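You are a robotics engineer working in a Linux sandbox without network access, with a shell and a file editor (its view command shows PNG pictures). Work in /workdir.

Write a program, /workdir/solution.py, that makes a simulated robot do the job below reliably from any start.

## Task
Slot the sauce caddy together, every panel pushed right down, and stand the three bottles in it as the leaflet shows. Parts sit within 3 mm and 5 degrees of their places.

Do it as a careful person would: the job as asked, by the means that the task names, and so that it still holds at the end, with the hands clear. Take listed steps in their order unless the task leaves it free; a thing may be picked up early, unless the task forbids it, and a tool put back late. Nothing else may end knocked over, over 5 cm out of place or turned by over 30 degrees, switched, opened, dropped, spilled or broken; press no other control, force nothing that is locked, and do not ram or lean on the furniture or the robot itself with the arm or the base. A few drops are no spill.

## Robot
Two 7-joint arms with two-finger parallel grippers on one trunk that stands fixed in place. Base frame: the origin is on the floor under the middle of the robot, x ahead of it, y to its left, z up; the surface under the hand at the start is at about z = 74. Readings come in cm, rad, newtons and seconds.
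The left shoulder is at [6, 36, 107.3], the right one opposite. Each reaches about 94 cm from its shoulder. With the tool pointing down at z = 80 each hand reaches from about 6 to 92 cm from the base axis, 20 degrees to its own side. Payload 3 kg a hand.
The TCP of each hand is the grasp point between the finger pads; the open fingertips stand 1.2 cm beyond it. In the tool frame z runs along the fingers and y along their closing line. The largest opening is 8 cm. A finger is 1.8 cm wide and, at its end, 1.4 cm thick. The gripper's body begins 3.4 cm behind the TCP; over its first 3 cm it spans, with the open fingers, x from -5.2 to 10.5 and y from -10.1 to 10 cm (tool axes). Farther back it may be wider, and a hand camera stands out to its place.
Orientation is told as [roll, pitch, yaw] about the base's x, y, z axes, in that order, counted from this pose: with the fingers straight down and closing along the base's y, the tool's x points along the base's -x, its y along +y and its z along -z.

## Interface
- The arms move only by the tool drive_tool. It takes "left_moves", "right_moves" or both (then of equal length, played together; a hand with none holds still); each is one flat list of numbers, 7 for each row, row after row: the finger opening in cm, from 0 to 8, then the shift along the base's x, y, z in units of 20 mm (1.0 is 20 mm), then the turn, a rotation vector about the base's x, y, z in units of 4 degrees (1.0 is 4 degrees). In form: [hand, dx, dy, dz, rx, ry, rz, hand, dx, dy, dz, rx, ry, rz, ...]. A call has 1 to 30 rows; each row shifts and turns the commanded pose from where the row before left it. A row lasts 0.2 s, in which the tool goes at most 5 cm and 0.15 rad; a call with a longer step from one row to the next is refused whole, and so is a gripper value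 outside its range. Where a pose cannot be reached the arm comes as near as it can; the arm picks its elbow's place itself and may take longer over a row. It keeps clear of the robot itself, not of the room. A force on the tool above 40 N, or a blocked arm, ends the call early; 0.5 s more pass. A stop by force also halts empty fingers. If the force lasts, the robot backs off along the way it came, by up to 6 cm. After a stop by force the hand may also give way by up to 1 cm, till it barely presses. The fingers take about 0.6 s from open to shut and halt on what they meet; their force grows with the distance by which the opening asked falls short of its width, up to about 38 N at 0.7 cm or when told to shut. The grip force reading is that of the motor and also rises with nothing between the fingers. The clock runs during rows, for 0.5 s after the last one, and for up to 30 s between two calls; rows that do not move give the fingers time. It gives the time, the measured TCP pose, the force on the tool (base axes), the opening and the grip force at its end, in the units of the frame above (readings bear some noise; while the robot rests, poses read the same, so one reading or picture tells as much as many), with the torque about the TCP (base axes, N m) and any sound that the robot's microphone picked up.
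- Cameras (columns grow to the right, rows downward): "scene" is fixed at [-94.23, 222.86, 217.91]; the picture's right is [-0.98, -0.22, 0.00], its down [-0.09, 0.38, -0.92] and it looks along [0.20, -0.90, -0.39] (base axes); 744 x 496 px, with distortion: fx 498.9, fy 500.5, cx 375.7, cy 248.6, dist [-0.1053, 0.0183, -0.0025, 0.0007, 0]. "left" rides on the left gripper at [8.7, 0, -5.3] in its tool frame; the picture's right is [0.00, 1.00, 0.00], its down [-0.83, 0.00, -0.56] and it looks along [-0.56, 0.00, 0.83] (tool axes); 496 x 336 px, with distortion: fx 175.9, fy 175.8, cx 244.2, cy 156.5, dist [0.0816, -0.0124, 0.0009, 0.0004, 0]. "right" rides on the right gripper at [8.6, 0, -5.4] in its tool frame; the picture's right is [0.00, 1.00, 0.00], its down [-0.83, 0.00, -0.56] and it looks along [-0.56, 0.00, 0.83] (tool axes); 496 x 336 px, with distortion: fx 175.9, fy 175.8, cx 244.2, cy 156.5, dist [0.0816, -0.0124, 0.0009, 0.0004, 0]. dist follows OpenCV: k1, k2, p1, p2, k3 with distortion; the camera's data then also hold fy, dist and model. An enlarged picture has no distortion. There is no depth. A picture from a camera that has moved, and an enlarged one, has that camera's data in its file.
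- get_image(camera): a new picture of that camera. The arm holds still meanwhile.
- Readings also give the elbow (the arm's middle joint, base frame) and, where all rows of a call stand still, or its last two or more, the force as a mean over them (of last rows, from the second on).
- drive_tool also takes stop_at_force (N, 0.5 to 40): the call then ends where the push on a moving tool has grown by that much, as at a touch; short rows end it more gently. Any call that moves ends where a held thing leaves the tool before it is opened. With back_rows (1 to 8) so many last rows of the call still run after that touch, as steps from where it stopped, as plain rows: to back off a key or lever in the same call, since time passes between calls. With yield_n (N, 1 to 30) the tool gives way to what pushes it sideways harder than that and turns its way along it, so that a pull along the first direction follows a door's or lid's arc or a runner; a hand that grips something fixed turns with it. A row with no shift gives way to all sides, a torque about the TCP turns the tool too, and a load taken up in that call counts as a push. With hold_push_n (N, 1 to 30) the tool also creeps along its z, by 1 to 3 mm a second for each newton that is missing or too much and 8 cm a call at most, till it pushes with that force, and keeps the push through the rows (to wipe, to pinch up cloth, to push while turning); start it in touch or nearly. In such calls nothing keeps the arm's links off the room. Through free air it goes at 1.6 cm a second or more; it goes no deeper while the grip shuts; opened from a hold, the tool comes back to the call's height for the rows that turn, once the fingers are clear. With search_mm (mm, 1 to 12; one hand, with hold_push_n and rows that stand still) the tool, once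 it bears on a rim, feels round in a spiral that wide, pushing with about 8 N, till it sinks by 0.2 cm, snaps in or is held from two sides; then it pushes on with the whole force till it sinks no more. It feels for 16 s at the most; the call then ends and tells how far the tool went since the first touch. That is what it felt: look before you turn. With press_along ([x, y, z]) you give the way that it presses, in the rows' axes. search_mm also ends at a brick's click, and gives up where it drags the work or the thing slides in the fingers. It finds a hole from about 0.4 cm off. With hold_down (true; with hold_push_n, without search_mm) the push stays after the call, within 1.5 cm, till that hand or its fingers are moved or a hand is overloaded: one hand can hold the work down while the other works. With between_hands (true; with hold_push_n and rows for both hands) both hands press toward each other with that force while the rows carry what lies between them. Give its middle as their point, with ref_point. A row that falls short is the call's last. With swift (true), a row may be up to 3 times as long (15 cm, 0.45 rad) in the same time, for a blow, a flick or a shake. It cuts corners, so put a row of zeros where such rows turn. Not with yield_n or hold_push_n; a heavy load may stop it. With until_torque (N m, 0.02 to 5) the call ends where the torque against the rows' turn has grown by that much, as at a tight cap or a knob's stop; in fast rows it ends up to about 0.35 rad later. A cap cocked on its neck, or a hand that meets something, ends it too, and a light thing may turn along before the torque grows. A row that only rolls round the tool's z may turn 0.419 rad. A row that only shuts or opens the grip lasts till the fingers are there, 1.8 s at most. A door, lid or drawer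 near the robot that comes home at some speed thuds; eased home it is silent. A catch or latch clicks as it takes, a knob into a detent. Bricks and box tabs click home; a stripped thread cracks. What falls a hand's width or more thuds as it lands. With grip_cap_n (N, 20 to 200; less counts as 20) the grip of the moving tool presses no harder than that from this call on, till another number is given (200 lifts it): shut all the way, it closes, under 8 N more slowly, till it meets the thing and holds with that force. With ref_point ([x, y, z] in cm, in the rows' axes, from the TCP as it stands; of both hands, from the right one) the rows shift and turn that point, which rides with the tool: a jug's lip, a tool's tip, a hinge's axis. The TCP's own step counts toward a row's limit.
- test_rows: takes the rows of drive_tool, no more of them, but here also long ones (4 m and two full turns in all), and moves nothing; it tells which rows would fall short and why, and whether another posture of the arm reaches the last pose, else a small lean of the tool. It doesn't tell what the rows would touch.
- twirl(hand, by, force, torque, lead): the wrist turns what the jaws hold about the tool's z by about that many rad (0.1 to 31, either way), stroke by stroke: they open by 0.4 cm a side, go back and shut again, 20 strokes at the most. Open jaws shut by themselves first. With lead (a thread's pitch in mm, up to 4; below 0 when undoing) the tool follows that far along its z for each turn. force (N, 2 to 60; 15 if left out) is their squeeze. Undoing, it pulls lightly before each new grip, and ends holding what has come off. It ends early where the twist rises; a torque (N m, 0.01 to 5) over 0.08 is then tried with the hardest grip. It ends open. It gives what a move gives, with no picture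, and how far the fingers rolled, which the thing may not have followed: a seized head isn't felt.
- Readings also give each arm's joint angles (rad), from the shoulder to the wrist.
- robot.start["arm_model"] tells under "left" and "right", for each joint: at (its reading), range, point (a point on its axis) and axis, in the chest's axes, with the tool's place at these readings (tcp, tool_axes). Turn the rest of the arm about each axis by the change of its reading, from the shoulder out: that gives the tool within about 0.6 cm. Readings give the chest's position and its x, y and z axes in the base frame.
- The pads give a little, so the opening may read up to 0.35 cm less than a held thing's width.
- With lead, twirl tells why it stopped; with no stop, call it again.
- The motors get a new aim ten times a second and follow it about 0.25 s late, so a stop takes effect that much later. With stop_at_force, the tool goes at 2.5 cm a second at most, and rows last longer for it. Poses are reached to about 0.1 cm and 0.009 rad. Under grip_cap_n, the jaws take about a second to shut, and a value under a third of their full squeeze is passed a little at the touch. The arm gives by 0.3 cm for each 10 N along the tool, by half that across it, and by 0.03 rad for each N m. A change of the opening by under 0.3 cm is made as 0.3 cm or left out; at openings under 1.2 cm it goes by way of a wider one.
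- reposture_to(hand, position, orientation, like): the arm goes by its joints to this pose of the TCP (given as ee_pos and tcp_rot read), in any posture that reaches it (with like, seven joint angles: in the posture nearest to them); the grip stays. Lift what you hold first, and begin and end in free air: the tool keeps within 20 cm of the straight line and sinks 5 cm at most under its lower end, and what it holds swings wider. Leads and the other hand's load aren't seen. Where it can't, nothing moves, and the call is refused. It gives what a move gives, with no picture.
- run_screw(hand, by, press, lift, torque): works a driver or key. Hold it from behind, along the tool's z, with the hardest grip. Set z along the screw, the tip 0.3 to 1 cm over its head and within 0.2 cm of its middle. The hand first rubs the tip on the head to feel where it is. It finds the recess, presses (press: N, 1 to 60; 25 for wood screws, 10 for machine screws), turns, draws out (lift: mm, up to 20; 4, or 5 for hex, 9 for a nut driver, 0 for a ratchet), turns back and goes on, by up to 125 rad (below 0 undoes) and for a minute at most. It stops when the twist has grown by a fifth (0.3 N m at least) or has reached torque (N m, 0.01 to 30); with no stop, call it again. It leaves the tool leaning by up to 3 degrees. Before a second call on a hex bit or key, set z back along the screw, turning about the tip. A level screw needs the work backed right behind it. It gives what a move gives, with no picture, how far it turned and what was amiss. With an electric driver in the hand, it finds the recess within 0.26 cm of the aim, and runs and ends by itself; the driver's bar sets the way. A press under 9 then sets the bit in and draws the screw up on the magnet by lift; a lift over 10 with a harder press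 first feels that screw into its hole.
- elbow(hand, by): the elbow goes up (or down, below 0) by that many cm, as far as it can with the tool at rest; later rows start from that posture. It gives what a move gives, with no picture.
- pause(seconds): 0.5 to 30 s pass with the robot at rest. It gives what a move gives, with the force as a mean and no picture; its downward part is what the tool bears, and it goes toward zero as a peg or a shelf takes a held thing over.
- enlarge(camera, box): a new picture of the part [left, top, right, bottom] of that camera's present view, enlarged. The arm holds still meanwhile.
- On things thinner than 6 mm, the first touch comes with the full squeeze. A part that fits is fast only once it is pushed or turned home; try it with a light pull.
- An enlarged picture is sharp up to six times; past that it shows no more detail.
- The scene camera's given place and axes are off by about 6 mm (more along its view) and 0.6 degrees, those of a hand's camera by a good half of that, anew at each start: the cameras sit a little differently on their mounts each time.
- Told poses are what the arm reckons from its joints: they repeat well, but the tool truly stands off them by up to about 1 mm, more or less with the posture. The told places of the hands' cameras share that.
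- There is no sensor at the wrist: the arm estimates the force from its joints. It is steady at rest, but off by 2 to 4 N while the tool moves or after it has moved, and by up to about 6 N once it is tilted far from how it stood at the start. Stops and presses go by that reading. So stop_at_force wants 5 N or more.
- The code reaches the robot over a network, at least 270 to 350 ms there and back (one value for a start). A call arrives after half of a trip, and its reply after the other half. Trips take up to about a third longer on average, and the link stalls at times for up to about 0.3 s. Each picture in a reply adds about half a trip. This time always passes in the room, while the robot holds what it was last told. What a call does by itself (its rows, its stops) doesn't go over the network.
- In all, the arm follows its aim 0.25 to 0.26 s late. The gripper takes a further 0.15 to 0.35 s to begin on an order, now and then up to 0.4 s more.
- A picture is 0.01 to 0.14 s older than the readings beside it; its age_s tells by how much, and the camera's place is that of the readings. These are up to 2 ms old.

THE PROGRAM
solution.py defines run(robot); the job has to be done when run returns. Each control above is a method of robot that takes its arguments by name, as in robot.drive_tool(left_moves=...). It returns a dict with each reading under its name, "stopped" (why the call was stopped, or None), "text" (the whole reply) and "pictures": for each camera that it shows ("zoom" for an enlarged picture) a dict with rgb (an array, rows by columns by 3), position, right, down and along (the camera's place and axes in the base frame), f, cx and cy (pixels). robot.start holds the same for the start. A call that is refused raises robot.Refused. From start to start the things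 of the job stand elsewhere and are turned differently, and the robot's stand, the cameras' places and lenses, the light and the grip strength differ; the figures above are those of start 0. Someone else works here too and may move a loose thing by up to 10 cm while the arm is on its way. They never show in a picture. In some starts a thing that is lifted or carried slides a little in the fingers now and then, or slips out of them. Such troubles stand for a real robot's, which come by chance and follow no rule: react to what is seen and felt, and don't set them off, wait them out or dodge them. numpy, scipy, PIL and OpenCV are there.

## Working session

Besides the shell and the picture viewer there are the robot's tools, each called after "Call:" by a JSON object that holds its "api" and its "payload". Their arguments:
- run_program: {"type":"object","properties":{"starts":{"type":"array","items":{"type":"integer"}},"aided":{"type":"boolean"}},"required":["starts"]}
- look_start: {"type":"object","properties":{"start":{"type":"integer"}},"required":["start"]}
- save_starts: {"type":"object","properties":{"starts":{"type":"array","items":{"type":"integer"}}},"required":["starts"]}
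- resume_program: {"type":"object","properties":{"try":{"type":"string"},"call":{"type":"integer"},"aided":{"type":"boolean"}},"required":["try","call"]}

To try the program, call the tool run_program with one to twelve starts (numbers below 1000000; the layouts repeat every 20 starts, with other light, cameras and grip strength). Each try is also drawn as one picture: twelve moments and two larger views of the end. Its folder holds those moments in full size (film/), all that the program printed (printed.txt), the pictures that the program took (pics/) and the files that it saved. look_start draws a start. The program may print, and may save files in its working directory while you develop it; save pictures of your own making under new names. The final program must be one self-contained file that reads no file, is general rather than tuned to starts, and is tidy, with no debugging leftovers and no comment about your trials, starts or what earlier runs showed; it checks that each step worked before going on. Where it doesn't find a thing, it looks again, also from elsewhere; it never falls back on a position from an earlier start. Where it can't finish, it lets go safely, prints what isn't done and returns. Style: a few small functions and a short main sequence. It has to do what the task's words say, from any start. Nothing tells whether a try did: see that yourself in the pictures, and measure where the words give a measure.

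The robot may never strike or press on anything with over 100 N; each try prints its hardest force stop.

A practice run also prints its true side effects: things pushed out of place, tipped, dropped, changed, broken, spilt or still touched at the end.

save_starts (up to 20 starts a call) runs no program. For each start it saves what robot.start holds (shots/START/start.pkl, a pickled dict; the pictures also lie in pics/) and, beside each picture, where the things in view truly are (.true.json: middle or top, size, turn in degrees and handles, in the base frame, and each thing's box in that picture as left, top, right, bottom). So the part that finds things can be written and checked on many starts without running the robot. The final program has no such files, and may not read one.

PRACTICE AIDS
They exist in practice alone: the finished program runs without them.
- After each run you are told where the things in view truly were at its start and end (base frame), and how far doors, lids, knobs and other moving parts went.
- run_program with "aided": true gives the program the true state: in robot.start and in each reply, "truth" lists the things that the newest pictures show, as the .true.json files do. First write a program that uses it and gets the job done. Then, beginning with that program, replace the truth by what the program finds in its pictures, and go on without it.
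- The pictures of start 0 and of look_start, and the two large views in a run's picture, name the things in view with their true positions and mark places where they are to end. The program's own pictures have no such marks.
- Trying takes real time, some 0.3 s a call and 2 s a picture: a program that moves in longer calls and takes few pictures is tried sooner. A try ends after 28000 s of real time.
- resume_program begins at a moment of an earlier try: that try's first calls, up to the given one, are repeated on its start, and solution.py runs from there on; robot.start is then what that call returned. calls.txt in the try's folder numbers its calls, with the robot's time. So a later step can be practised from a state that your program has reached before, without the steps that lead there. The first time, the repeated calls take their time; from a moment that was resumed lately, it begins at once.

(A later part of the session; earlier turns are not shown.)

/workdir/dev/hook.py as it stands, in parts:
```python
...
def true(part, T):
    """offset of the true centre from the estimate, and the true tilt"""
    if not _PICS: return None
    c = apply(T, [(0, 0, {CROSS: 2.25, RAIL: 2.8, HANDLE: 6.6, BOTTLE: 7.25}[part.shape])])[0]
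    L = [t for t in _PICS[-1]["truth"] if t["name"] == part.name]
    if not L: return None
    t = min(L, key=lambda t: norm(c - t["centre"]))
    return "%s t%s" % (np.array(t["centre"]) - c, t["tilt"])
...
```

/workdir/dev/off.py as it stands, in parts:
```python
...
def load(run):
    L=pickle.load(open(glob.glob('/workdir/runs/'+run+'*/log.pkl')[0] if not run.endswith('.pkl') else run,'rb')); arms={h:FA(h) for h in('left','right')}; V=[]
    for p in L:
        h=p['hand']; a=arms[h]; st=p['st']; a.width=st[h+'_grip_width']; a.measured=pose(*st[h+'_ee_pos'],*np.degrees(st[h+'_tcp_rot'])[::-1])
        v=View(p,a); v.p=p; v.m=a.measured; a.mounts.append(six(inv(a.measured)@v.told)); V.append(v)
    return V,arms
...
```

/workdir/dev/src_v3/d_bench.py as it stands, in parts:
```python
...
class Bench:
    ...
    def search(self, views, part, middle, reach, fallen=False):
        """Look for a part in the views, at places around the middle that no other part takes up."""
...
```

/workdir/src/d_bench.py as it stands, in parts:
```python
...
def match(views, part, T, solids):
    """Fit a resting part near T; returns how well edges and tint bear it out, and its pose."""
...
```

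```bash
cd /workdir && python3 - <<'E'
import glob,re
for f in sorted(glob.glob('runs/0[12]*/log.txt')):
    if f<'runs/016': continue
    L=[re.sub(r'\s+',' ',l) for l in open(f)]; name='';tg=None;P=None;npick=0;out=[]
    for i,l in enumerate(L):
        if '=====' in l: name=l.split('=====')[1].strip()[:3]
        m=re.match(r'(\d+)\|(\d+) drive ([lr]) (\d+) (\{.*\})? ?\[([^\]]*)\].* w (\S+) (\S+)',l)
        if not m: continue
        p=[float(x) for x in m[6].split()]
        if m[4]=='4' and float(m[8])>15 and float(m[7])>.3 and not m[5] and (tg is None or int(m[2])-tg>8): tg=int(m[2]); P=p; npick+=1
        if 'left the tool' in l and tg:
            row=re.search(r'in row (\d+)',l)
            out.append('%s#%d r%s/%s dt%d dz%.0f dxy%.0f'%(name,npick,row and row[1],m[4],int(m[2])-tg,p[2]-P[2],((p[0]-P[0])**2+(p[1]-P[1])**2)**.5))
    if out: print(f[5:16],'(%d)'%npick,' | '.join(out))
E
```

```text
016_start6/ (1) div#1 r2/2 dt1 dz3 dxy0
017_start1/ (11) div#1 r1/15 dt2 dz4 dxy0
017_start2/ (2) div#2 r5/5 dt9 dz4 dxy21
017_start6/ (4) div#2 r2/2 dt2 dz3 dxy0
017_start8/ (2) div#1 r15/15 dt6 dz17 dxy34
018_start21 (1) div#1 r13/13 dt6 dz10 dxy33
021_start1/ (13) han#5 r2/2 dt2 dz3 dxy0
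021_start11 (12) div#3 r2/2 dt2 dz3 dxy0 | ket#12 r2/2 dt2 dz3 dxy0 | ket#12 r9/18 dt8 dz12 dxy25
021_start12 (19) sid#8 r2/2 dt2 dz3 dxy0
021_start14 (18) div#1 r2/2 dt2 dz3 dxy0 | mus#14 r4/17 dt4 dz13 dxy0
021_start15 (13) end#3 r14/17 dt7 dz12 dxy37 | ket#12 r2/2 dt2 dz3 dxy0 | ket#12 r1/1 dt6 dz20 dxy56
021_start2/ (5) end#5 r14/18 dt9 dz23 dxy40
021_start6/ (21) div#3 r2/2 dt8 dz2 dxy29 | end#6 r1/1 dt40 dz9 dxy42 | ket#12 r2/2 dt2 dz3 dxy0 | ket#12 r4/7 dt61 dz12 dxy4 | ket#18 r5/6 dt3 dz16 dxy0
021_start8/ (2) div#2 r5/8 dt3 dz4 dxy11
022_start41 (13) end#3 r1/12 dt5 dz3 dxy0
022_start42 (20) end#3 r2/2 dt1 dz3 dxy0
022_start48 (21) sid#11 r1/5 dt4 dz4 dxy0 | mus#15 r2/2 dt1 dz3 dxy0
023_start43 (21) end#5 r13/20 dt7 dz7 dxy28
023_start47 (17) end#4 r1/5 dt5 dz3 dxy0
```

```bash
cd /workdir && cat > dev/enderr.py <<'E'
import sys,glob,pickle,numpy as np
np.set_printoptions(precision=2,suppress=True,linewidth=200)
for pat in sys.argv[1:]:
  for f in sorted(glob.glob('/workdir/runs/'+pat+'*/log.pkl')):
    L=pickle.load(open(f,'rb')); out=[]
    for p in L[20:]:
        fl=[t for t in p['truth'] if t['name']=='caddy floor']
        if not fl: continue
        fl=fl[0]; a=np.radians(fl['yaw'] if 'yaw' in fl else fl['turn']); R=np.array([[np.cos(a),np.sin(a)],[-np.sin(a),np.cos(a)]]); row={}
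        for t in p['truth']:
            if 'bottle' in t['name'] and abs(t['centre'][2]-82.65)<.15:
                q=R@(np.array(t['centre'][:2])-fl['centre'][:2]); s=np.array([np.round(q[0]/6.8)*6.8,np.sign(q[1])*3.1])
                if abs(q[0])<9 and abs(q[1])<5: row[t['name'][:3]]=np.round((q-s)*-np.sign(q[1])*10,1).tolist()
        if row and (not out or any(k not in out[-1][1] or np.abs(np.subtract(row[k],out[-1][1][k])).max()>.6 for k in row)): out.append((p['tag'],row))
    print(f.split('/')[-2],' '.join('%s:%s'%(c,''.join('%s(%.1f,%.1f)'%(k[:2],*v) for k,v in r.items())) for c,r in out))
E
python3 -c "
import pickle; L=pickle.load(open('runs/023_start44/log.pkl','rb')); print(L[-1]['truth'][0])"; python3 dev/enderr.py 023 022 021 | grep ":"
```

```text
{'name': 'caddy floor', 'centre': [54.3, -6.5, 74.7], 'size': [24.0, 15.6, 1.4], 'yaw': -90.0, 'tilt': 0, 'foot_top_z': [74.0, 75.4]}
023_start41 c427:ke(0.0,0.6) c482:ke(0.0,0.6)mu(-1.9,-0.1) c504:ke(0.0,0.6)mu(1.0,1.0) c559:ke(0.0,0.6)mu(1.0,1.0)ma(1.0,2.4)
023_start43 c501:ke(-1.0,-1.0) c523:ke(-1.0,0.0) c597:ke(-1.0,0.0)mu(-1.0,-1.0) c654:ke(-1.0,0.0)mu(-1.0,-1.0)ma(-0.0,0.0)
023_start44 c433:ke(-1.0,0.0) c454:ke(-1.0,-4.0) c509:ke(-1.0,-4.0)mu(-0.0,-4.0) c533:ke(-1.0,-4.0)mu(-1.0,0.0) c553:ke(-1.0,-4.0)mu(-1.0,0.0)ma(0.0,0.0)
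023_start45 c419:ke(-1.9,-3.4) c441:ke(-0.7,-0.4) c496:ke(-0.7,-0.4)mu(-1.8,-3.0) c518:ke(-0.7,-0.4)mu(-0.7,-1.0) c538:ke(-0.7,-0.4)mu(-0.7,-1.0)ma(0.4,-0.6)
023_start47 c453:ke(-1.5,0.1) c475:ke(1.1,1.4) c530:ke(1.1,1.4)mu(0.2,-0.3) c550:ke(1.1,1.4)mu(0.2,-0.3)ma(-0.2,-0.7)
023_start49 c453:ke(-1.0,-0.0) c473:ke(2.0,-1.0) c527:ke(2.0,-1.0)mu(-1.0,-1.0) c551:ke(2.0,-1.0)mu(1.0,1.0) c573:ke(2.0,-1.0)mu(1.0,1.0)ma(5.0,-4.0) c611:ke(2.0,-1.0)mu(1.0,1.0)ma(0.0,-0.0)
022_start46 c453:ke(0.9,-0.7) c473:ke(0.9,-0.7)mu(1.9,-1.1) c550:ke(0.9,-0.7)mu(1.9,-1.1)ma(1.0,0.6)
022_start48 c453:ke(1.9,-1.1) c541:ke(1.9,-1.1)mu(1.8,0.5) c659:ke(1.9,-1.1)mu(1.8,0.5)ma(-0.8,-0.7)
022_start49 c369:ke(1.0,1.0) c424:ke(1.0,1.0)mu(-1.0,1.0) c445:ke(1.0,-0.0)mu(-1.0,1.0) c468:ke(1.0,-0.0)mu(-1.0,-0.0)
021_start1 c308:ke(-1.0,1.6) c327:ke(-0.0,1.6) c338:ke(0.1,-1.4) c358:ke(0.1,-1.4)mu(0.0,1.0) c378:ke(0.1,-1.4)mu(0.0,1.0)ma(2.2,-1.6) c398:ke(0.1,-1.4)mu(0.0,1.0)ma(2.2,-2.6) c409:ke(0.1,-1.4)mu(0.0,1.0)ma(1.1,-0.6)
021_start11 c319:ke(-1.1,0.4) c339:ke(-0.1,-0.6)
021_start12 c305:ke(-2.1,1.4) c322:ke(-1.1,0.4) c333:ke(2.9,0.3) c361:ke(-2.0,2.4) c378:ke(-1.1,1.4) c389:ke(2.9,0.3) c406:ke(3.8,-1.8) c418:ke(-1.1,1.4) c455:ke(-1.1,1.4)mu(-2.1,-0.9) c472:ke(-1.1,1.4)mu(-1.1,0.0) c483:ke(-1.1,1.4)mu(-0.1,-0.0) c500:ke(-1.1,1.4)mu(-0.1,-1.0) c511:ke(-1.1,1.4)mu(-1.1,0.0) c528:ke(-1.1,1.4)mu(-0.1,-1.0) c539:ke(-1.1,1.4)mu(-0.0,1.0)
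021_start13 c285:ke(0.5,0.4) c323:ke(0.5,0.4)mu(0.6,1.0) c344:ke(0.5,0.4)mu(0.6,1.0)ma(0.8,-1.4)
021_start14 c321:ke(0.7,4.2) c351:ke(1.6,5.3) c382:ke(0.8,3.2) c430:ke(1.1,-0.4) c450:ke(2.1,-0.3) c461:ke(1.1,-1.4) c541:ke(1.1,-1.4)mu(0.9,5.0) c561:ke(1.1,-1.4)mu(0.9,5.0)ma(1.1,1.4)
021_start15 c360:ke(1.2,0.2) c390:ke(-4.9,-0.2) c410:ke(-5.1,0.8) c420:ke(-4.3,2.0) c463:ke(-0.6,-5.4)
021_start17 c281:ke(0.6,3.9) c300:ke(-0.4,3.6) c311:ke(1.8,-1.0) c331:ke(1.8,-1.0)mu(-0.0,2.1) c351:ke(1.8,-1.0)mu(-0.0,2.1)ma(0.4,0.6) c381:ke(1.8,-1.0)mu(-0.0,2.1)ma(2.1,2.1) c409:ke(1.8,-1.0)mu(-0.0,2.1)ma(1.1,1.9) c426:ke(1.8,-1.0)mu(-0.0,2.1)ma(0.4,0.6) c437:ke(1.8,-1.0)mu(1.0,2.4)ma(1.3,0.9) c454:ke(1.8,-1.0)mu(1.0,2.4)ma(1.6,-0.1) c465:ke(1.8,-1.0)mu(1.0,2.4)ma(2.3,1.1)
021_start19 c283:ke(-1.0,-0.3) c302:ke(-0.8,0.6) c314:ke(-0.3,-1.5) c334:ke(-0.3,-1.5)mu(0.8,1.2) c352:ke(-0.3,-1.5)mu(-0.2,1.4) c363:ke(-0.3,-1.5)mu(-0.6,-0.6) c391:ke(-0.3,-1.5)mu(0.2,-1.8) c419:ke(-0.3,-1.5)mu(0.4,-0.8)
```

```bash
cd /workdir && cat > dev/moved.py <<'E'
import sys,glob,pickle,json,numpy as np,os
n=0
for f in sorted(sum([glob.glob('/workdir/runs/'+p+'*/log.pkl') for p in sys.argv[1:]],[])):
    try: L=pickle.load(open(f,'rb'))
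    except Exception: continue
    if not L or not any(p.get('truth') for p in L): continue
    n+=1; s=int(f.split('start')[1].split('/')[0]); known={}
    for j in glob.glob('/workdir/shots/%d/pics/*.true.json'%(s%20)):
        d=json.load(open(j)); d=d['things'] if isinstance(d,dict) else d
        for t in d:
            if 'centre' in t: known.setdefault(t['name'],[]).append(t['centre'])
    out=[]
    for i,p in enumerate(L):
        for t in p['truth']:
            if 'centre' not in t: continue
            K=known.setdefault(t['name'],[]); c=np.array(t['centre'])
            if K:
                d=[np.linalg.norm(c-k) for k in K]; k=K[int(np.argmin(d))]
                free=t['name'] in('caddy floor','sauce caddy leaflet') or 'board' in t['name'] or i<18 or ('bottle' in t['name'] and not any(q['placed'] and q['name']=='side rail' for q in (p.get('state') or {'parts':[]})['parts']))
                if min(d)>1.5 and free and abs(c[2]-k[2])<1.2: out.append('%s@%d %s'%(t['name'],i,(c-k).round(1)))
            K.append(c)
    if out: print(f.split('/')[-2],out[:4])
print(n,'runs')
E
python3 dev/moved.py 01 02
```

```text
014_start3 ['mustard bottle@65 [ -2.8 -49.    0. ]']
016_start0 ['mustard bottle@67 [ -9.  -44.5   0. ]']
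020_start28 ['divider panel@0 [ 10.2 -27.8  -0.6]']
021_start14 ['caddy floor@94 [ 1.6 -0.6  0. ]']
021_start2 ['caddy floor@25 [-3.   0.1  0. ]']
022_start42 ['caddy floor@25 [-3.2 -0.1  0. ]']
022_start46 ['caddy floor@25 [-1.6 -0.1  0. ]']
023_start40 ['sauce caddy leaflet@97 [5.5 0.6 0. ]']
023_start42 ['caddy floor@34 [-3.2  0.   0. ]', 'ketchup bottle@48 [-1.3 -0.8  0. ]', 'mayonnaise bottle@48 [-1.4 -0.8  0. ]', 'caddy divider board@48 [-1.5 -0.8  0. ]']
024_start42 ['caddy floor@0 [-3.5 -0.1  0. ]', 'divider panel@0 [ 12.8 -18.4  -0.6]', 'divider panel@0 [-6.8  0.2  0. ]', 'end panel@6 [-1.9 -1.6  0. ]']
025_start40 ['end panel@0 [  1.9 -31.5  -0.6]', 'divider panel@0 [  7.9 -20.6  -0.6]', 'divider panel@0 [6.6 1.6 0. ]', 'end panel@0 [19.8  5.   0. ]']
026_start49 ['end panel@0 [ 3.2 -3.  -0.1]', 'divider panel@0 [  9.2 -16.8  -0.6]', 'divider panel@0 [ 0.  -6.8  0. ]']
66 runs
```

```bash
cd /workdir; ls; wc -l src/*.py; cat build.sh; cat src/a_geometry.py src/b1_view.py
```

```text
build.sh
dev
pics
runs
shots
solution.py
src
start0
  258 src/a_geometry.py
  136 src/b1_view.py
  171 src/b2_search.py
  151 src/c_arm.py
  265 src/d_bench.py
  211 src/e_plan.py
  396 src/f_work.py
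 1588 total
#!/bin/bash
# build.sh dev [extra] | final
cd /workdir
if [ "$1" = final ]; then cat src/*.py | grep -v '#dbg$' > solution.py
else cat src/*.py dev/hook.py $2 > solution.py; fi
python3 -c "import runpy; runpy.run_path('/workdir/solution.py')" && wc -l solution.py
"""Slot the sauce caddy together and stand the three bottles in it.

Lengths are in cm, angles in degrees, poses are 4 x 4 matrices. A hand's frame has its origin at
the TCP, z pointing back into the wrist, y along the closing line and the camera on its -x side.
A panel's frame has x along it and z up from the edge it stands on; a bottle's z is its axis.
"""
import itertools
from collections import namedtuple

import cv2
import numpy as np
from numpy.linalg import inv, norm
from scipy.optimize import least_squares
from scipy.spatial import cKDTree
from scipy.spatial.transform import Rotation


# ---------------------------------------------------------------- poses and shapes

def pose(x=0.0, y=0.0, z=0.0, yaw=0.0, pitch=0.0, roll=0.0):
    return poses(np.array([[x, y, z, yaw, pitch, roll]], float))[0]


def poses(rows):
    """One pose for each row of x, y, z, yaw, pitch, roll."""
    out = np.tile(np.eye(4), (len(rows), 1, 1))
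    out[:, :3, :3] = Rotation.from_euler("ZYX", rows[:, 3:], degrees=True).as_matrix()
    out[:, :3, 3] = rows[:, :3]
    return out


def apply(T, points):
    return np.asarray(points) @ np.swapaxes(T[..., :3, :3], -1, -2) + T[..., None, :3, 3]


def six(T):
    """The x, y, z, yaw, pitch and roll of a pose."""
    return np.r_[T[:3, 3], np.degrees([np.arctan2(T[1, 0], T[0, 0]), -np.arcsin(np.clip(T[2, 0], -1, 1)),
                                       np.arctan2(T[2, 1], T[2, 2])])]


def apart(A, B):
    """The distance and the angle between two poses."""
    return norm(A[:3, 3] - B[:3, 3]), np.degrees(Rotation.from_matrix(A[:3, :3].T @ B[:3, :3]).magnitude())


def raised(T, by):
    return pose(z=by) @ T


def righted(hand):
    """A hand's frame, turned about its closing line till z points as nearly upward as it can."""
    return hand @ pose(pitch=np.degrees(np.arctan2(hand[2, 0], hand[2, 2])))


def backed(hand, by):
    """A hand's pose moved as nearly upward as it can go without moving along its closing line."""
    return pose(*by * righted(hand)[:3, 2]) @ hand


def unit(vector):
    return vector / (norm(vector, axis=-1, keepdims=True) + 1e-9)


def cheapest(options):
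    """The option with the least cost, which is its first item."""
    return min(options, key=lambda option: option[0], default=(np.inf, None))


def along(outline, spacing):
    """Points spread over the sides of a closed outline, and the sides' directions there."""
    points, directions = [], []
    for a, b in zip(outline, np.roll(outline, -1, axis=0)):
        n = max(1, int(norm(b - a) / spacing))
        points += [a + (b - a) * (i + 0.5) / n for i in range(n)]
        directions += [unit(b - a)] * n
    return np.array(points), np.array(directions)


class Plate:
    """A flat outline with a thickness. axes names the outline's two axes, then the third."""

    CELL, BORDER = 0.05, 3.0

    def __init__(self, outline, thickness, axes=(0, 2, 1), holes=()):
        self.loops = [np.array(loop, float) for loop in (outline, *holes)]
        self.half, self.axes = thickness / 2, list(axes)
        self.low = self.loops[0].min(0) - self.BORDER
        self.high = self.loops[0].max(0) + self.BORDER
        inside = np.zeros(((self.high - self.low)[::-1] / self.CELL).astype(int) + 2, np.uint8)
        cv2.fillPoly(inside, [np.rint((p - self.low) / self.CELL).astype(int) for p in self.loops], 1)
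        out, into = (cv2.distanceTransform(m, cv2.DIST_L2, 5) for m in (1 - inside, inside))
        self.field = (out - np.maximum(into - 1, 0)) * self.CELL

    @property
    def middle(self):
        return self.solid([(self.low + self.high) / 2], 0)[0]

    def solid(self, flat, third):
        """Coordinates in the outline's plane and across it, as points of the part's frame."""
        return np.c_[flat, np.broadcast_to(third, len(flat))][:, np.argsort(self.axes)]

    def square_sides(self, spacing):
        """Points on the outline's sides that are not slanted, and the sides' directions there."""
        flat, direction = along(self.loops[0], spacing)
        square = np.abs(direction).max(1) > 0.99
        return flat[square], direction[square]

    def flat_distance(self, flat):
        near = np.clip(flat, self.low, self.high)
        i = np.rint((near - self.low) / self.CELL).astype(int)
        return self.field[i[..., 1], i[..., 0]] + norm(flat - near, axis=-1)

    def distance(self, points):
        """Signed distance from the surface, below zero inside."""
        a = self.flat_distance(points[..., self.axes[:2]])
        b = np.abs(points[..., self.axes[2]]) - self.half
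        return np.where((a > 0) & (b > 0), np.hypot(a, b), np.maximum(a, b))

    def edges(self, eye):
        """Points on the part's edges, and the edges' directions there."""
        points, directions = [], []
        for loop in self.loops:
            flat, direction = along(loop, 0.6)
            points += [self.solid(flat, side * self.half) for side in (-1, 1)]
            points += [self.solid(loop, share * self.half) for share in (-0.5, -0.17, 0.17, 0.5)]
            directions += [self.solid(direction, 0)] * 2 + [self.solid(0 * loop, 1)] * 4
        return np.vstack(points), np.vstack(directions)

    def filling(self, spacing):
        """A grid of points through the whole part."""
        low, high = self.low + self.BORDER, self.high - self.BORDER
        flat = np.array(list(itertools.product(*map(np.arange, low, high, [spacing] * 2))))
        flat = np.vstack([flat[self.flat_distance(flat) < 0], self.loops[0], along(self.loops[0], spacing)[0]])
        layers = np.linspace(-self.half, self.half, int(2 * self.half / spacing) + 2)
        return np.vstack([self.solid(flat, layer) for layer in layers])


class Round(Plate):
    """An outline that is mirrored about z, turned about that axis."""

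    def __init__(self, outline, rims):
        super().__init__(outline, 0)
        self.rims = rims

    def distance(self, points):
        return self.flat_distance(np.stack([norm(points[..., :2], axis=-1), points[..., 2]], -1))

    def edges(self, eye):
        flat, direction = along(self.loops[0], 0.5)
        flat, direction = (a[np.abs(direction[:, 1]) > 0.9] for a in (flat, direction))
        r, slope = np.abs(flat[:, 0]), direction[:, 0] / direction[:, 1] * np.sign(flat[:, 0])
        cosine = np.clip((r + slope * (eye[2] - flat[:, 1])) / max(norm(eye[:2]), 0.01), -1, 1)
        turn = np.arctan2(eye[1], eye[0]) + np.sign(flat[:, 0]) * np.arccos(cosine)
        spoke = np.c_[np.cos(turn), np.sin(turn)]
        points = [np.c_[spoke * r[:, None], flat[:, 1]]]
        directions = [np.c_[spoke * slope[:, None], np.ones(len(r))]]
        turn = np.radians(np.arange(0, 360, 12))
        for radius, height in self.rims:
            points.append(np.c_[radius * np.cos(turn), radius * np.sin(turn), height + 0 * turn])
            directions.append(np.c_[-np.sin(turn), np.cos(turn), 0 * turn])
        return np.vstack(points), np.vstack(directions)

    def filling(self, spacing):
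        flat = self.solid(along(self.loops[0], spacing)[0], 0)
        return np.vstack([apply(pose(yaw=turn), flat) for turn in range(0, 180, 20)])


class Group:
    """Several solids (pairs of shape and pose) taken as one shape."""

    def __init__(self, solids):
        self.solids = solids

    def distance(self, points):
        return distance(self.solids, points)

    def edges(self, eye):
        each = [(T, *shape.edges(apply(inv(T), eye)[0])) for shape, T in self.solids]
        return np.vstack([apply(T, p) for T, p, _ in each]), np.vstack([d @ T[:3, :3].T for T, _, d in each])

    def filling(self, spacing):
        return np.vstack([apply(T, shape.filling(spacing)) for shape, T in self.solids])


def rectangle(u0, u1, v0, v1):
    return [(u0, v0), (u1, v0), (u1, v1), (u0, v1)]


def mirrored(half):
    return half + [(-u, v) for u, v in reversed(half) if u]


def slot(u, mouth):
    """The corners of a bevelled slot that runs from the edge at height mouth to half height."""
    bevel = mouth + 0.3 * np.sign(PANEL_HEIGHT / 2 - mouth)
    side = [(0.59, mouth), (0.34, bevel), (0.34, PANEL_HEIGHT / 2)]
    return [(u - du, v) for du, v in side] + [(u + du, v) for du, v in reversed(side)]


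# ---------------------------------------------------------------- the kit and the hands

PANEL_HEIGHT, TAB, FLOOR_THICKNESS, BOARD_THICKNESS = 5.6, 1.1, 1.4, 0.9
CAP_GRIP = 11.95
MORTISES = np.array([(x, y) for x in (-10.2, -3.4, 3.4, 10.2) for y in (-3.1, 3.1)])

FLOOR = Plate(rectangle(-12, 12, -7.8, 7.8), FLOOR_THICKNESS, (0, 1, 2),
              [rectangle(x - 0.34, x + 0.34, y - 1.24, y + 1.24) for x, y in MORTISES])
CROSS = Plate(mirrored([(1.9, 0), (1.9, -0.85), (2.15, -TAB), (4.05, -TAB), (4.3, -0.85), (4.3, 0),
                        (7.45, 0), (7.45, 5.6), *slot(6.2, 5.6)[::-1], *slot(0, 5.6)[:2:-1]]), 0.6)
LONG_FOOT = [*slot(3.4, 0), *slot(10.2, 0), (11.6, 0), (11.6, 5.6)]
RAIL = Plate(mirrored(LONG_FOOT), 0.6)
HANDLE = Plate(mirrored(LONG_FOOT + [(7.5, 5.6), (5.0, 12.6), (4.2, 13.2)]), 0.6,
               holes=[mirrored([(3.2, 8.8), (3.75, 9.35), (3.75, 10.7), (3.2, 11.25)])])
BOTTLE = Round(mirrored([(2.3, 0), (2.4, 0.25), (2.4, 9.85), (1.93, 10.6), (1.93, 11.9), (0.64, 11.92),
                         (0.2, 14.5)]), rims=[(2.4, 0.2), (1.93, 10.67), (1.93, 11.9)])
LEAFLET = Plate(rectangle(-21, 21, 0, 30), 0.3)


def rack(posts, height, *extent):
    """The piece of board and the posts that hold one panel, with the board's top at z = 0."""
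    return Group([(Plate(rectangle(*extent), BOARD_THICKNESS, (0, 1, 2)), pose(z=-BOARD_THICKNESS / 2))]
                 + [(Plate(rectangle(-1, 1, 0, height), 1.8), pose(x)) for x in (-posts, posts)])


RACKS = {CROSS: rack(3.1, 2.0, -9.5, 22.5, -5.1, 5.1), RAIL: rack(6.8, 1.6, -12.5, 12.5, -3, 3),
         HANDLE: rack(6.8, 1.6, -12.5, 12.5, -5, 9)}

FINGER = Plate([(0, -1.2), (1.0, -1.2), (1.5, -0.5), (1.6, 0.8), (2.7, 2.4), (2.7, 3.6), (1.0, 3.6),
                (0.9, 1.6), (0, 1.0)], 2.0, (1, 2, 0))
PALM = [Plate(mirrored([(1.7, 3.4), (2.4, 5.0), (2.8, 7.0), (2.8, 10.5)]), 20.4),
        Plate(rectangle(2.8, 5.2, 3.7, 8.1), 3.2),
        Plate(rectangle(-5.5, 5.5, 10.5, 26), 11)]
CAMERA = Plate([(-9.2, 4.4), (-7.2, 5.8), (-2.8, 8.4), (-2.8, 9.6), (-9.2, 8.3), (-11.2, 6.8)], 3.2)
HAND_CORNERS = np.vstack([shape.filling(30) for shape in (*PALM, CAMERA)])
FINGERTIPS = np.array([(x, y, -1.2) for x in (-1, 1) for y in (-5, 5)])


def fingers(hand, opening):
    """The two fingers of a hand at this pose, as pairs of shape and pose."""
    return [(FINGER, hand @ pose(yaw=turn) @ pose(y=opening / 2)) for turn in (0, 180)]


def body(hand):
    """The body and the camera of a hand at this pose, as pairs of shape and pose."""
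    return [(shape, hand) for shape in (*PALM, CAMERA)]


def distance(solids, points):
    """Distance of the points from the nearest of the solids (pairs of shape and pose)."""
    return np.min([shape.distance(apply(inv(T), points)) for shape, T in solids], axis=0)


def clearance(solids, points):
    """The least distance between any of the points and any of the solids."""
    return distance(solids, points).min() if len(solids) and len(points) else np.inf



# ---------------------------------------------------------------- pictures and fitting

EDGE_CONTRAST = 0.06
TINT_TOLERANCE = 0.13


class View:
    """One picture of a hand's camera."""

    def __init__(self, picture, arm):
        self.arm, self.opening = arm, arm.width
        self.told = np.eye(4)
        self.told[:3] = np.column_stack([picture[k] for k in ("right", "down", "along", "position")])
        self.focal = np.array([picture["f"], picture.get("fy", picture["f"])])
        self.centre = np.array([picture["cx"], picture["cy"]]) - 0.5
        self.dist = picture.get("dist", np.zeros(5))
        self.image = cv2.GaussianBlur(picture["rgb"].astype(np.float32), (0, 0), 0.8) + 15

    @property
    def camera(self):
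        return self.told @ self.arm.camera_error

    @property
    def hand(self):
        return self.told @ inv(self.arm.mount)

    def project(self, points, camera=None):
        """Pixel positions; those of points far outside the view are set to lie off the picture."""
        local = apply(inv(self.camera if camera is None else camera), points)
        depth = np.maximum(local[..., 2], 0.01)
        x, y = np.clip(local[..., 0] / depth, -2, 2), np.clip(local[..., 1] / depth, -1.4, 1.4)
        k1, k2, p1, p2, k3 = self.dist
        r2 = x * x + y * y
        gain = 1 + r2 * (k1 + r2 * (k2 + r2 * k3)) + 2 * (p1 * y + p2 * x)
        return np.stack([x * gain + p2 * r2, y * gain + p1 * r2], -1) * self.focal + self.centre

    def within(self, pixels):
        return np.all((pixels > 3) & (pixels < np.array(self.image.shape[1::-1]) - 4), axis=-1)

    def sample(self, pixels, image=None):
        """The picture's colours, or another image's, at a two-dimensional array of pixel positions."""
        return cv2.remap(self.image if image is None else image, pixels.astype(np.float32), None,
                         cv2.INTER_LINEAR, borderMode=cv2.BORDER_REPLICATE)

    def tint(self, samples):
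        """Red and blue against green, counted from the floor's wood as this camera shows it."""
        return np.log(samples[..., ::2] / samples[..., 1:2]) - self.arm.wood

    def sees(self, points, solids):
        """Which points lie in the picture and are hidden by neither the solids nor the hand."""
        rays = self.camera[:3, 3] - points
        length = norm(rays, axis=1, keepdims=True)
        steps = np.minimum(np.r_[0.12, 0.25:20:0.35], length - 1) / length
        path = points[:, None] + rays[:, None] * steps[..., None]
        clear = distance(solids, path).min(1) > -0.02 if solids else True
        hand = fingers(self.hand, self.opening) + [(PALM[0], self.hand)]
        path = self.camera[:3, 3] - rays[:, None] * (np.minimum(np.arange(5, 13, 0.4), length - 0.2) / length)[..., None]
        return self.within(self.project(points)) & clear & (distance(hand, path).min(1) > 0.05)


class Outline:
    """The edges that a view should show of a shape at a pose, and those found across them."""

    def __init__(self, view, shape, T, solids, reach):
        points, directions = shape.edges(apply(inv(T), view.camera[:3, 3])[0])
        points, directions = apply(T, points), directions @ T[:3, :3].T
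        seen = view.sees(points, solids + [(shape, T)])
        self.view, self.points, self.reach = view, points[seen], reach
        self.pixels = view.project(self.points)
        tangent = unit(view.project(self.points + 0.01 * directions[seen]) - self.pixels)
        self.normals = tangent[:, ::-1] * [1, -1]
        self.strength = self.contrast = np.zeros((0, 2 * reach + 1))
        if seen.any():
            across = self.pixels[:, None] + self.normals[:, None] * np.arange(-reach - 1, reach + 2)[:, None]
            strip = np.mean([view.sample(across + t * tangent[:, None]) for t in (-1.5, 0, 1.5)], axis=0)
            self.strength = norm(strip[:, 2:] - strip[:, :-2], axis=2)
            self.contrast = norm(np.log(strip[:, 2:] / strip[:, :-2]), axis=2)

    def shifts(self, motions):
        """How many pixels each edge point goes across its edge under each rigid motion."""
        return ((self.view.project(apply(motions, self.points)) - self.pixels) * self.normals).sum(-1)

    def peaks(self):
        """For each step across the edges, a weight from 0 to 1 for a picture edge being there."""
        s = np.pad(self.strength, ((0, 0), (1, 1)), mode="edge")
        crest = (self.strength > s[:, :-2]) & (self.strength > s[:, 2:])
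        return crest * self.contrast ** 2 / (self.contrast ** 2 + EDGE_CONTRAST ** 2)

    def support(self, motions, blur):
        """How well the picture's edges bear out each motion."""
        steps = np.arange(-self.reach, self.reach + 1)
        near = np.exp(-0.5 * ((steps[:, None] - steps) / blur) ** 2)
        spread = (self.peaks()[:, None] * near).max(2)
        index = np.clip(np.rint(self.shifts(motions)).astype(int) + self.reach, 0, 2 * self.reach)
        spread[:, [0, -1]] = 0
        return spread[np.arange(len(spread)), index].sum(1)

    def offsets(self):
        """Offset in pixels of the likeliest picture edge at each point, and its weight."""
        steps = np.arange(-self.reach, self.reach + 1)
        weights = self.peaks() * np.exp(-0.5 * (steps / 2.0) ** 2)
        rows, best = np.arange(len(weights)), np.clip(weights.argmax(1), 1, 2 * self.reach - 1)
        a, b, c = (self.strength[rows, best + i] for i in (-1, 0, 1))
        return steps[best] + np.clip((c - a) / (2 * np.maximum(2 * b - a - c, 1e-6)), -1, 1), weights[rows, best]


def fit(views, shape, T, spread, solids=(), frame=None, swell=0.0):
    """Move a shape from T, by up to spread in the axes of frame, till its edges match the views.

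    It may seem thicker or thinner along its y by the share swell. Returns the pose and the share
    of the expected edges that the pictures show.
    """
    frame = T if frame is None else frame
    spread, solids = np.array(spread, float), list(solids)
    rng = np.random.default_rng(0)
    for scale, reach, blur in ((1.0, 50, 3.0), (0.4, 22, 2.0), (0.15, 10, 1.2)):
        outlines = [Outline(view, shape, T, solids, reach) for view in views]
        tries = rng.uniform(-scale, scale, (2500, 6)) * np.linspace(0, 1, 2500)[:, None] ** 0.3
        motions = frame @ poses(tries * spread) @ inv(frame)
        best = motions[np.argmax(sum(o.support(motions, blur) for o in outlines))]
        T, frame = best @ T, best @ frame
    for _ in range(3):
        outlines = [Outline(view, shape, T, solids, 4) for view in views]
        offsets, weights = np.hstack([o.offsets() for o in outlines])
        if len(offsets) < 12:
            return T, 0.0
        probes = np.r_[frame @ poses(np.diag(spread) / 100) @ inv(frame), [T @ np.diag([1, 1 + swell / 100, 1, 1]) @ inv(T)]]
        slopes = np.hstack([o.shifts(probes) for o in outlines]).T * 100
        step = least_squares(lambda q: np.r_[weights * (slopes @ q - offsets), 2 * q], np.zeros(7),
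                             loss="cauchy", f_scale=0.5).x
        motion = frame @ pose(*step[:6] * spread) @ inv(frame)
        T, frame = motion @ T, motion @ frame
    return T, float(np.mean(weights * (np.abs(slopes @ step - offsets) < 1.2)))
```

```bash
cd /workdir; cat src/b2_search.py src/c_arm.py
```

```text
def calibrate(arm, views, floor):
    """Find how the camera sits on its mount from views of the floor, and return the floor's pose."""
    seen_at = [fit([view], FLOOR, floor, (1.2, 1.2, 0.6, 2, 1, 1))[0] for view in views]
    values = np.r_[six(arm.camera_error), six(floor)[:4]]
    for _ in range(3):
        outlines = [Outline(view, FLOOR, T, [], 4) for view, T in zip(views, seen_at)]
        found = [(o, apply(inv(T), o.points), *o.offsets()) for o, T in zip(outlines, seen_at)]

        def misses(q):
            error, T = pose(*q[:6]), pose(*q[6:])
            return np.concatenate([q[:6]] + [
                weights * (((o.view.project(apply(T, points), o.view.told @ error) - o.pixels) * o.normals).sum(1) - offsets)
                for o, points, offsets, weights in found])

        values = least_squares(misses, values, loss="cauchy", f_scale=0.5).x
        arm.camera_error, seen_at = pose(*values[:6]), [pose(*values[6:])] * len(views)
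    return seen_at[0]


# ---------------------------------------------------------------- searching

GRID, CELL = 0.2, 0.5


def likeness(tints, tint):
    return np.exp(-0.5 * ((tints - tint) ** 2).sum(-1) / TINT_TOLERANCE ** 2).astype(np.float32)


def tints(views, shape, T, solids=()):
    """The tints that the views show where they should show the shape."""
    points = apply(T, shape.filling(0.8))
    seen = [view.project(points[view.sees(points, list(solids))]) for view in views]
    return np.vstack([np.zeros((0, 2))] + [v.tint(v.sample(p[None]))[0] for v, p in zip(views, seen) if len(p)])


def oriented(image, contrast):
    """The directions of an image's edges as doubled angles, of length one where they are strong."""
    gx, gy = (np.atleast_3d(cv2.Sobel(image, -1, *d, scale=0.25)) for d in ((1, 0), (0, 1)))
    xx, yy, xy = (gx * gx).sum(2), (gy * gy).sum(2), (gx * gy).sum(2)
    return np.dstack([xx - yy, 2 * xy]) / (xx + yy + contrast ** 2)[..., None]


def level_grid(low, high, z):
    x, y = np.meshgrid(*map(np.arange, low, high, [GRID] * 2))
    return np.dstack([x, y, np.full(x.shape, z)])


def overlay(views, grid):
    """The edges and the tint that the views show, on average, at the points of a level grid."""
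    total, weights = 0, 1e-6
    for view in views:
        pixels, rays = view.project(grid), grid - view.camera[:3, 3]
        image = view.sample(pixels)
        weight = (view.within(pixels) * -rays[..., 2] / norm(rays, axis=2) ** 2)[..., None]
        total, weights = total + weight * np.dstack([oriented(np.log(image), 0.1), view.tint(image)]), weights + weight
    return (total / weights).astype(np.float32)


def candidates(views, shape, rest, levels, tint, turns, low, high):
    """The likeliest poses of a shape that rests like the pose rest, anywhere from low to high.

    Its level sections at the given heights are matched, at each turn, with the overlaid views.
    """
    radius = np.ceil(np.abs(apply(rest, shape.filling(2))[:, :2]).max()) + 1.5
    grids = [level_grid(np.array(low) - radius, np.array(high) + radius, z) for z in levels]
    layers = [overlay(views, grid) for grid in grids]
    scores = []
    for turn in turns:
        edges = colour = 0
        for z, layer in zip(levels, layers):
            gap = shape.distance(apply(inv(pose(yaw=turn) @ rest), level_grid([-radius] * 2, [radius + 0.01] * 2, z)))
            inside = cv2.GaussianBlur((gap < 0.01).astype(np.float32), (0, 0), 0.7)
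            kernel = oriented(inside, 0.4)
            edges += cv2.matchTemplate(layer[..., :2].copy(), kernel / (kernel ** 2).sum(), cv2.TM_CCORR)
            colour += cv2.matchTemplate(likeness(layer[..., 2:], tint), inside / inside.sum(), cv2.TM_CCORR)
        scores.append(edges * colour / len(levels) ** 2)
    turn = np.argmax(scores, axis=0)
    return [pose(low[0] + c * GRID, low[1] + r * GRID, 0, turns[turn[r, c]]) @ rest
            for r, c in summits(np.max(scores, axis=0), 11)]


def volume(views, grid, tint):
    """What the views show at the points of a grid in space, on average.

    Returns a matrix Q for each point, with d Q d high where an edge runs along d, and how like
    the tint the point looks.
    """
    points = grid.reshape(len(grid), -1, 3)
    edges, colour, count = 0, 0, 0
    for view in views:
        pixels = view.project(points)
        seen = view.within(pixels)
        slopes = np.stack([view.project(points + 0.1 * axis) - pixels for axis in np.eye(3)], -1)
        slopes /= norm(slopes, axis=(2, 3), keepdims=True) + 1e-9
        found = view.sample(pixels, cv2.GaussianBlur(oriented(np.log(view.image), 0.1), (0, 0), 1))
        tensors = found[..., [[0, 1], [1, 0]]] * [[-2, -2], [-2, 2]] * seen[..., None, None]
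        edges += np.swapaxes(slopes, -1, -2) @ tensors @ slopes
        colour, count = colour + seen * likeness(view.tint(view.sample(pixels)), tint), count + seen
    count = np.maximum(count, 3).reshape(grid.shape[:3])
    return edges.reshape(*count.shape, 9) / count[..., None], colour.reshape(count.shape) / count


def tumbled(views, part, solids, middle, size=60, levels=16):
    """The likeliest poses of a panel that lies or leans any way round, near a point of the table."""
    shape, centred = part.shape, inv(pose(*part.shape.middle))
    flat, direction = shape.square_sides(1.0)
    rim, upward = apply(centred, shape.solid(flat, 0)), (direction[:, 0] == 0).astype(int)
    inner = shape.filling(2) * (1, 0, 1)
    inner = apply(centred, np.unique(inner[shape.flat_distance(inner[:, ::2]) < -0.7], axis=0))
    border = int(norm(rim, axis=1).max() / CELL) + 1
    corner = middle + CELL * np.array([-size / 2, -size / 2, 1])
    cells = np.indices((levels + 2 * border, size + 2 * border, size + 2 * border)).transpose(1, 2, 3, 0)
    grid = corner + CELL * (cells[..., ::-1] - (border, border, 0))
    free = distance(solids, grid.reshape(-1, 3)).reshape(grid.shape[:3]) > 0.3
    edges, colour = volume(views, grid, part.tint)
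    edges, colour = (edges * free[..., None]).astype(np.float32), (colour * free).astype(np.float32)
    best, winners = np.zeros((size, size)), np.tile(np.eye(4), (size, size, 1, 1))
    for angles in itertools.product(range(0, 360, 6), range(-30, 31, 6), range(6, 180, 12)):
        T = pose(0, 0, 0, *angles)
        T[2, 3] = -apply(T, rim)[:, 2].min()
        at_rim, at_inner = ([np.s_[z:z + levels, y:y + size, x:x + size] for x, y, z in
                             np.rint(apply(T, p) / CELL).astype(int) + (border, border, 0)] for p in (rim, inner))
        runs = [edges[:max(w[0].stop for w in at_rim)] @ np.outer(d, d).ravel().astype(np.float32) for d in T[:3, ::2].T]
        scores = sum(runs[u][window] for window, u in zip(at_rim, upward)) * sum(colour[window] for window in at_inner)
        better = scores.max(0) > best
        best[better], winners[better] = scores[:, better].max(0), T
        winners[better, 2, 3] += CELL * scores[:, better].argmax(0)
    return [pose(*corner + CELL * np.array([c, r, 0])) @ winners[r, c] @ centred for r, c in summits(best, 3)]


def toppled(views, part, solids, middle):
    """The likeliest poses of a bottle that lies or leans any way round, near a point of the table.

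    Many guesses of its middle and its axis climb toward where the views show its tint and sides.
    """
    heights, radii = np.array([(z, 2.4) for z in np.linspace(-5.2, 3.2, 7)] + [(5.2, 1.93), (6.8, 0.5)]).T
    maps = [(view, cv2.GaussianBlur(oriented(np.log(view.image), 0.1), (0, 0), 1.5),
             likeness(view.tint(view.image), part.tint)) for view in views]

    def scores(guesses, slack):
        axes = unit(guesses[:, None, 3:])
        spines, edges, colour = guesses[:, None, :3] + axes * heights[:, None], 0, 0
        for view, directions, like in maps:
            across = unit(np.cross(axes, spines - view.camera[:3, 3])) * radii[:, None]
            for side in view.project(spines - across), view.project(spines + across):
                x, y = unit(side[:, 6] - side[:, 0]).T[..., None]
                found = view.sample(side, directions) * view.within(side)[..., None]
                edges += (found[..., 0] * (y * y - x * x) - found[..., 1] * 2 * x * y).mean(1)
                colour += view.sample((side + view.project(spines)) / 2, like)[:, :7].mean(1)
        free = distance(solids, spines[:, :7:2].reshape(-1, 3)).reshape(len(guesses), -1).min(1) > 1.2
        return (edges / len(views) + slack) * colour * free * (spines[:, :7, 2].min(1) > middle[2] + 0.5)

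    rng = np.random.default_rng(0)
    guesses = np.c_[middle + rng.uniform((-20, -20, 2), (20, 20, 13), (30000, 3)), unit(rng.normal(size=(30000, 3)))]
    guesses = guesses[np.argsort(-scores(guesses, 1))[:240]]
    for scale in np.geomspace(1.2, 0.1, 14):
        tries = guesses[:, None] + rng.normal(size=(len(guesses), 16, 6)) * scale * np.repeat((1, 0.25), 3)
        tries[:, 0], tries[:, 1] = guesses, guesses * np.repeat((1, -1), 3)
        rated = scores(tries.reshape(-1, 6), scale).reshape(len(tries), -1)
        guesses = tries[np.arange(len(tries)), rated.argmax(1)][np.argsort(-rated.max(1))[:int(0.9 * len(tries))]]
    guesses = [g for i, g in enumerate(guesses) if not i or norm(guesses[:i] - g, axis=1).min() > 0.8][:6]
    angles = [np.degrees([np.arctan2(y, x), np.arccos(z)]) for x, y, z in unit(np.array(guesses)[:, 3:])]
    return [pose(*g[:3], yaw, tilt * (tilt > 7)) @ pose(z=-6) for g, (yaw, tilt) in zip(guesses, angles)]


def summits(scores, width):
    """Row and column of the six highest local peaks."""
    peaks = np.argwhere(scores == cv2.dilate(scores, np.ones((width, width))))
    return peaks[np.argsort(-scores[tuple(peaks.T)])[:6]]


# ---------------------------------------------------------------- the arms

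class Trouble(Exception):
    """A step did not work."""


class Arm:
    """One arm: where it was told to go, where it is, what it holds, and its camera."""

    FOLDED, STRETCHED = 23.0, 72.5

    def __init__(self, robot, side):
        self.robot, self.side, self.outward = robot, side, 1 if side == "left" else -1
        self.shoulder = np.add(robot.start["chest position"], (6, 36 * self.outward, 0))
        self.note(robot.start)
        self.aim, self.opening = self.measured, 8.0
        self.part = self.held = self.span = None
        self.camera_error, self.mounts, self.wood = np.eye(4), [], np.array([0.2, -0.28])

    @property
    def mount(self):
        return pose(*np.median(self.mounts, axis=0))

    def note(self, reply):
        self.measured = pose(*reply[self.side + "_ee_pos"], *np.degrees(reply[self.side + "_tcp_rot"])[::-1])
        self.width, self.joints = reply[self.side + "_grip_width"], reply[self.side + "_joint angles"]

    def holds(self):
        return self.part is not None and abs(self.width - self.span) < 0.35

    def stretch(self, hand):
        """How far the wrist has to be from the shoulder for this pose of the hand."""
        x, y, z = apply(inv(hand), [self.shoulder])[0]
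        return np.hypot(np.hypot(x, y) - 8.8, z - 20.7)

    def bend(self, hand):
        """How far the wrist is bent down from the forearm's line for this pose, with the elbow up."""
        up = hand[:3, 2]
        flange = hand[:3, 3] + 20.7 * up - self.shoulder
        out = unit(flange * (1, 1, 0))
        wrist = flange - 8.8 * unit(np.cross(np.cross((0, 0, 1), out), up))
        inner = np.arccos(np.clip((wrist @ wrist + 39.3 ** 2 - 32.7 ** 2) / (2 * 39.3 * norm(wrist)), -1, 1))
        return np.degrees(np.arctan2(up[2], -up @ out) + np.arcsin(unit(wrist)[2]) - inner) - 12

    def wound_up(self):
        return abs(self.joints[2]) > 0.9

    def unwind(self):
        """Bring the elbow back to the top, with the hand staying where it is."""
        x, y, z, *angles = six(self.aim)
        try:
            self.note(self.robot.reposture_to(hand=self.side, position=[x, y, z], like=[0, -0.5, 0, 2.4, 0, 1, 0],
                                              orientation=np.radians(angles[::-1]).tolist()))
        except self.robot.Refused as refusal:
            print(f"The {self.side} arm keeps its posture: {refusal}")
        self.aim = self.measured

    def values(self, hand):
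        """The pose as six numbers, with its yaw in the wrist's range."""
        values, middle = six(hand), -60 * self.outward
        values[3] = (values[3] - middle + 180) % 360 - 180 + middle
        return values

    def way(self, goals, step, turn):
        """Poses that lead through the goals in steps and turns of at most that size."""
        stops = [self.values(T) for T in goals]
        way = stops[:1]
        for a, b in zip(stops, stops[1:]):
            count = max(1, norm(b[:3] - a[:3]) / step, np.abs(b[3:] - a[3:]).sum() / turn)
            way += list(np.linspace(a, b, int(np.ceil(count)) + 1)[1:])
        return poses(np.array(way))

    def rows(self, goals, step, turn):
        """The rows that lead from the present aim through the goals."""
        way = self.way((self.aim, *goals), step, turn)
        turns = Rotation.from_matrix(way[1:, :3, :3] @ inv(way[:-1, :3, :3])).as_rotvec(degrees=True)
        return np.c_[np.full(len(turns), self.opening), np.diff(way[:, :3, 3], axis=0) / 2, turns / 4]

    def reaches(self, *goals):
        reply = self.robot.test_rows(**{self.side + "_moves": self.rows(goals, 40, 60).ravel().tolist()})
        return "every row is in reach" in reply

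    def drive(self, *goals, step=3.5, **options):
        """Go through the goals, and tell whether nothing stopped the hand."""
        rows = self.rows(goals, step, 8)
        for first in range(0, len(rows), 30):
            reply = self.robot.drive_tool(**{self.side + "_moves": rows[first:first + 30].ravel().tolist()}, **options)
            self.note(reply)
            if reply["stopped"]:
                self.aim = self.measured
                return False
        self.aim = goals[-1]
        return True

    def go(self, *goals, **options):
        """Go through free air, and make up for an end that falls wide."""
        for _ in range(3):
            if not self.drive(*goals, **options):
                raise Trouble(f"the {self.side} hand was stopped on its way")
            shift, turn = apart(self.measured, goals[-1])
            if shift < 0.2 and turn < 0.7:
                return
            self.aim, goals = self.measured, goals[-1:]
        if shift > 1.5 or turn > 4:
            raise Trouble(f"the {self.side} hand does not get where it should")

    def feel(self, goal, force, step):
        """Go toward the goal till the hand bears on something; returns the way that is left."""
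        self.drive(goal, step=step, stop_at_force=force)
        return apart(self.measured, goal)[0]

    def lower(self, height, force):
        """Go straight down, slowly at the end, till the hand bears on something or is at the height.

        Returns how far above the height it stays.
        """
        drops = self.aim[2, 3] - height - np.linspace(1.2, 0, 8)
        self.drive(*[raised(self.aim, -max(0, drop)) for drop in drops], step=0.4, stop_at_force=force)
        return self.measured[2, 3] - height

    def above(self, hand, height):
        """This pose, raised if need be till the hand and what it holds are above the height."""
        points = [HAND_CORNERS, FINGERTIPS] + ([apply(self.held, self.part.points)] if self.part else [])
        return raised(hand, max(0, height - apply(hand, np.vstack(points))[:, 2].min()))

    def crossing(self, goal, height):
        """The two ends of a way from here to the goal that keeps above the height."""
        ends = [self.above(T, height) for T in (self.aim, goal)]
        sag = max(self.above(T, height)[2, 3] - T[2, 3] for T in self.way(ends, 10, 10))
        return [raised(T, sag) for T in ends]

    def travel(self, goal, height):
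        """Go up to the height, across, and down to the goal."""
        self.go(*self.crossing(goal, height), goal)

    def grip(self, opening):
        self.opening = opening
        self.drive(*[self.aim] * 4)

    def release(self):
        """Open the fingers a little and draw them back."""
        self.grip(min(8, self.width + 1.2))
        self.part = None
        self.go(self.aim @ pose(z=4), step=1.5)

    def look(self):
        view = View(self.robot.get_image(camera=self.side)["pictures"][self.side], self)
        self.mounts.append(six(inv(self.measured) @ view.told))
        return view
```

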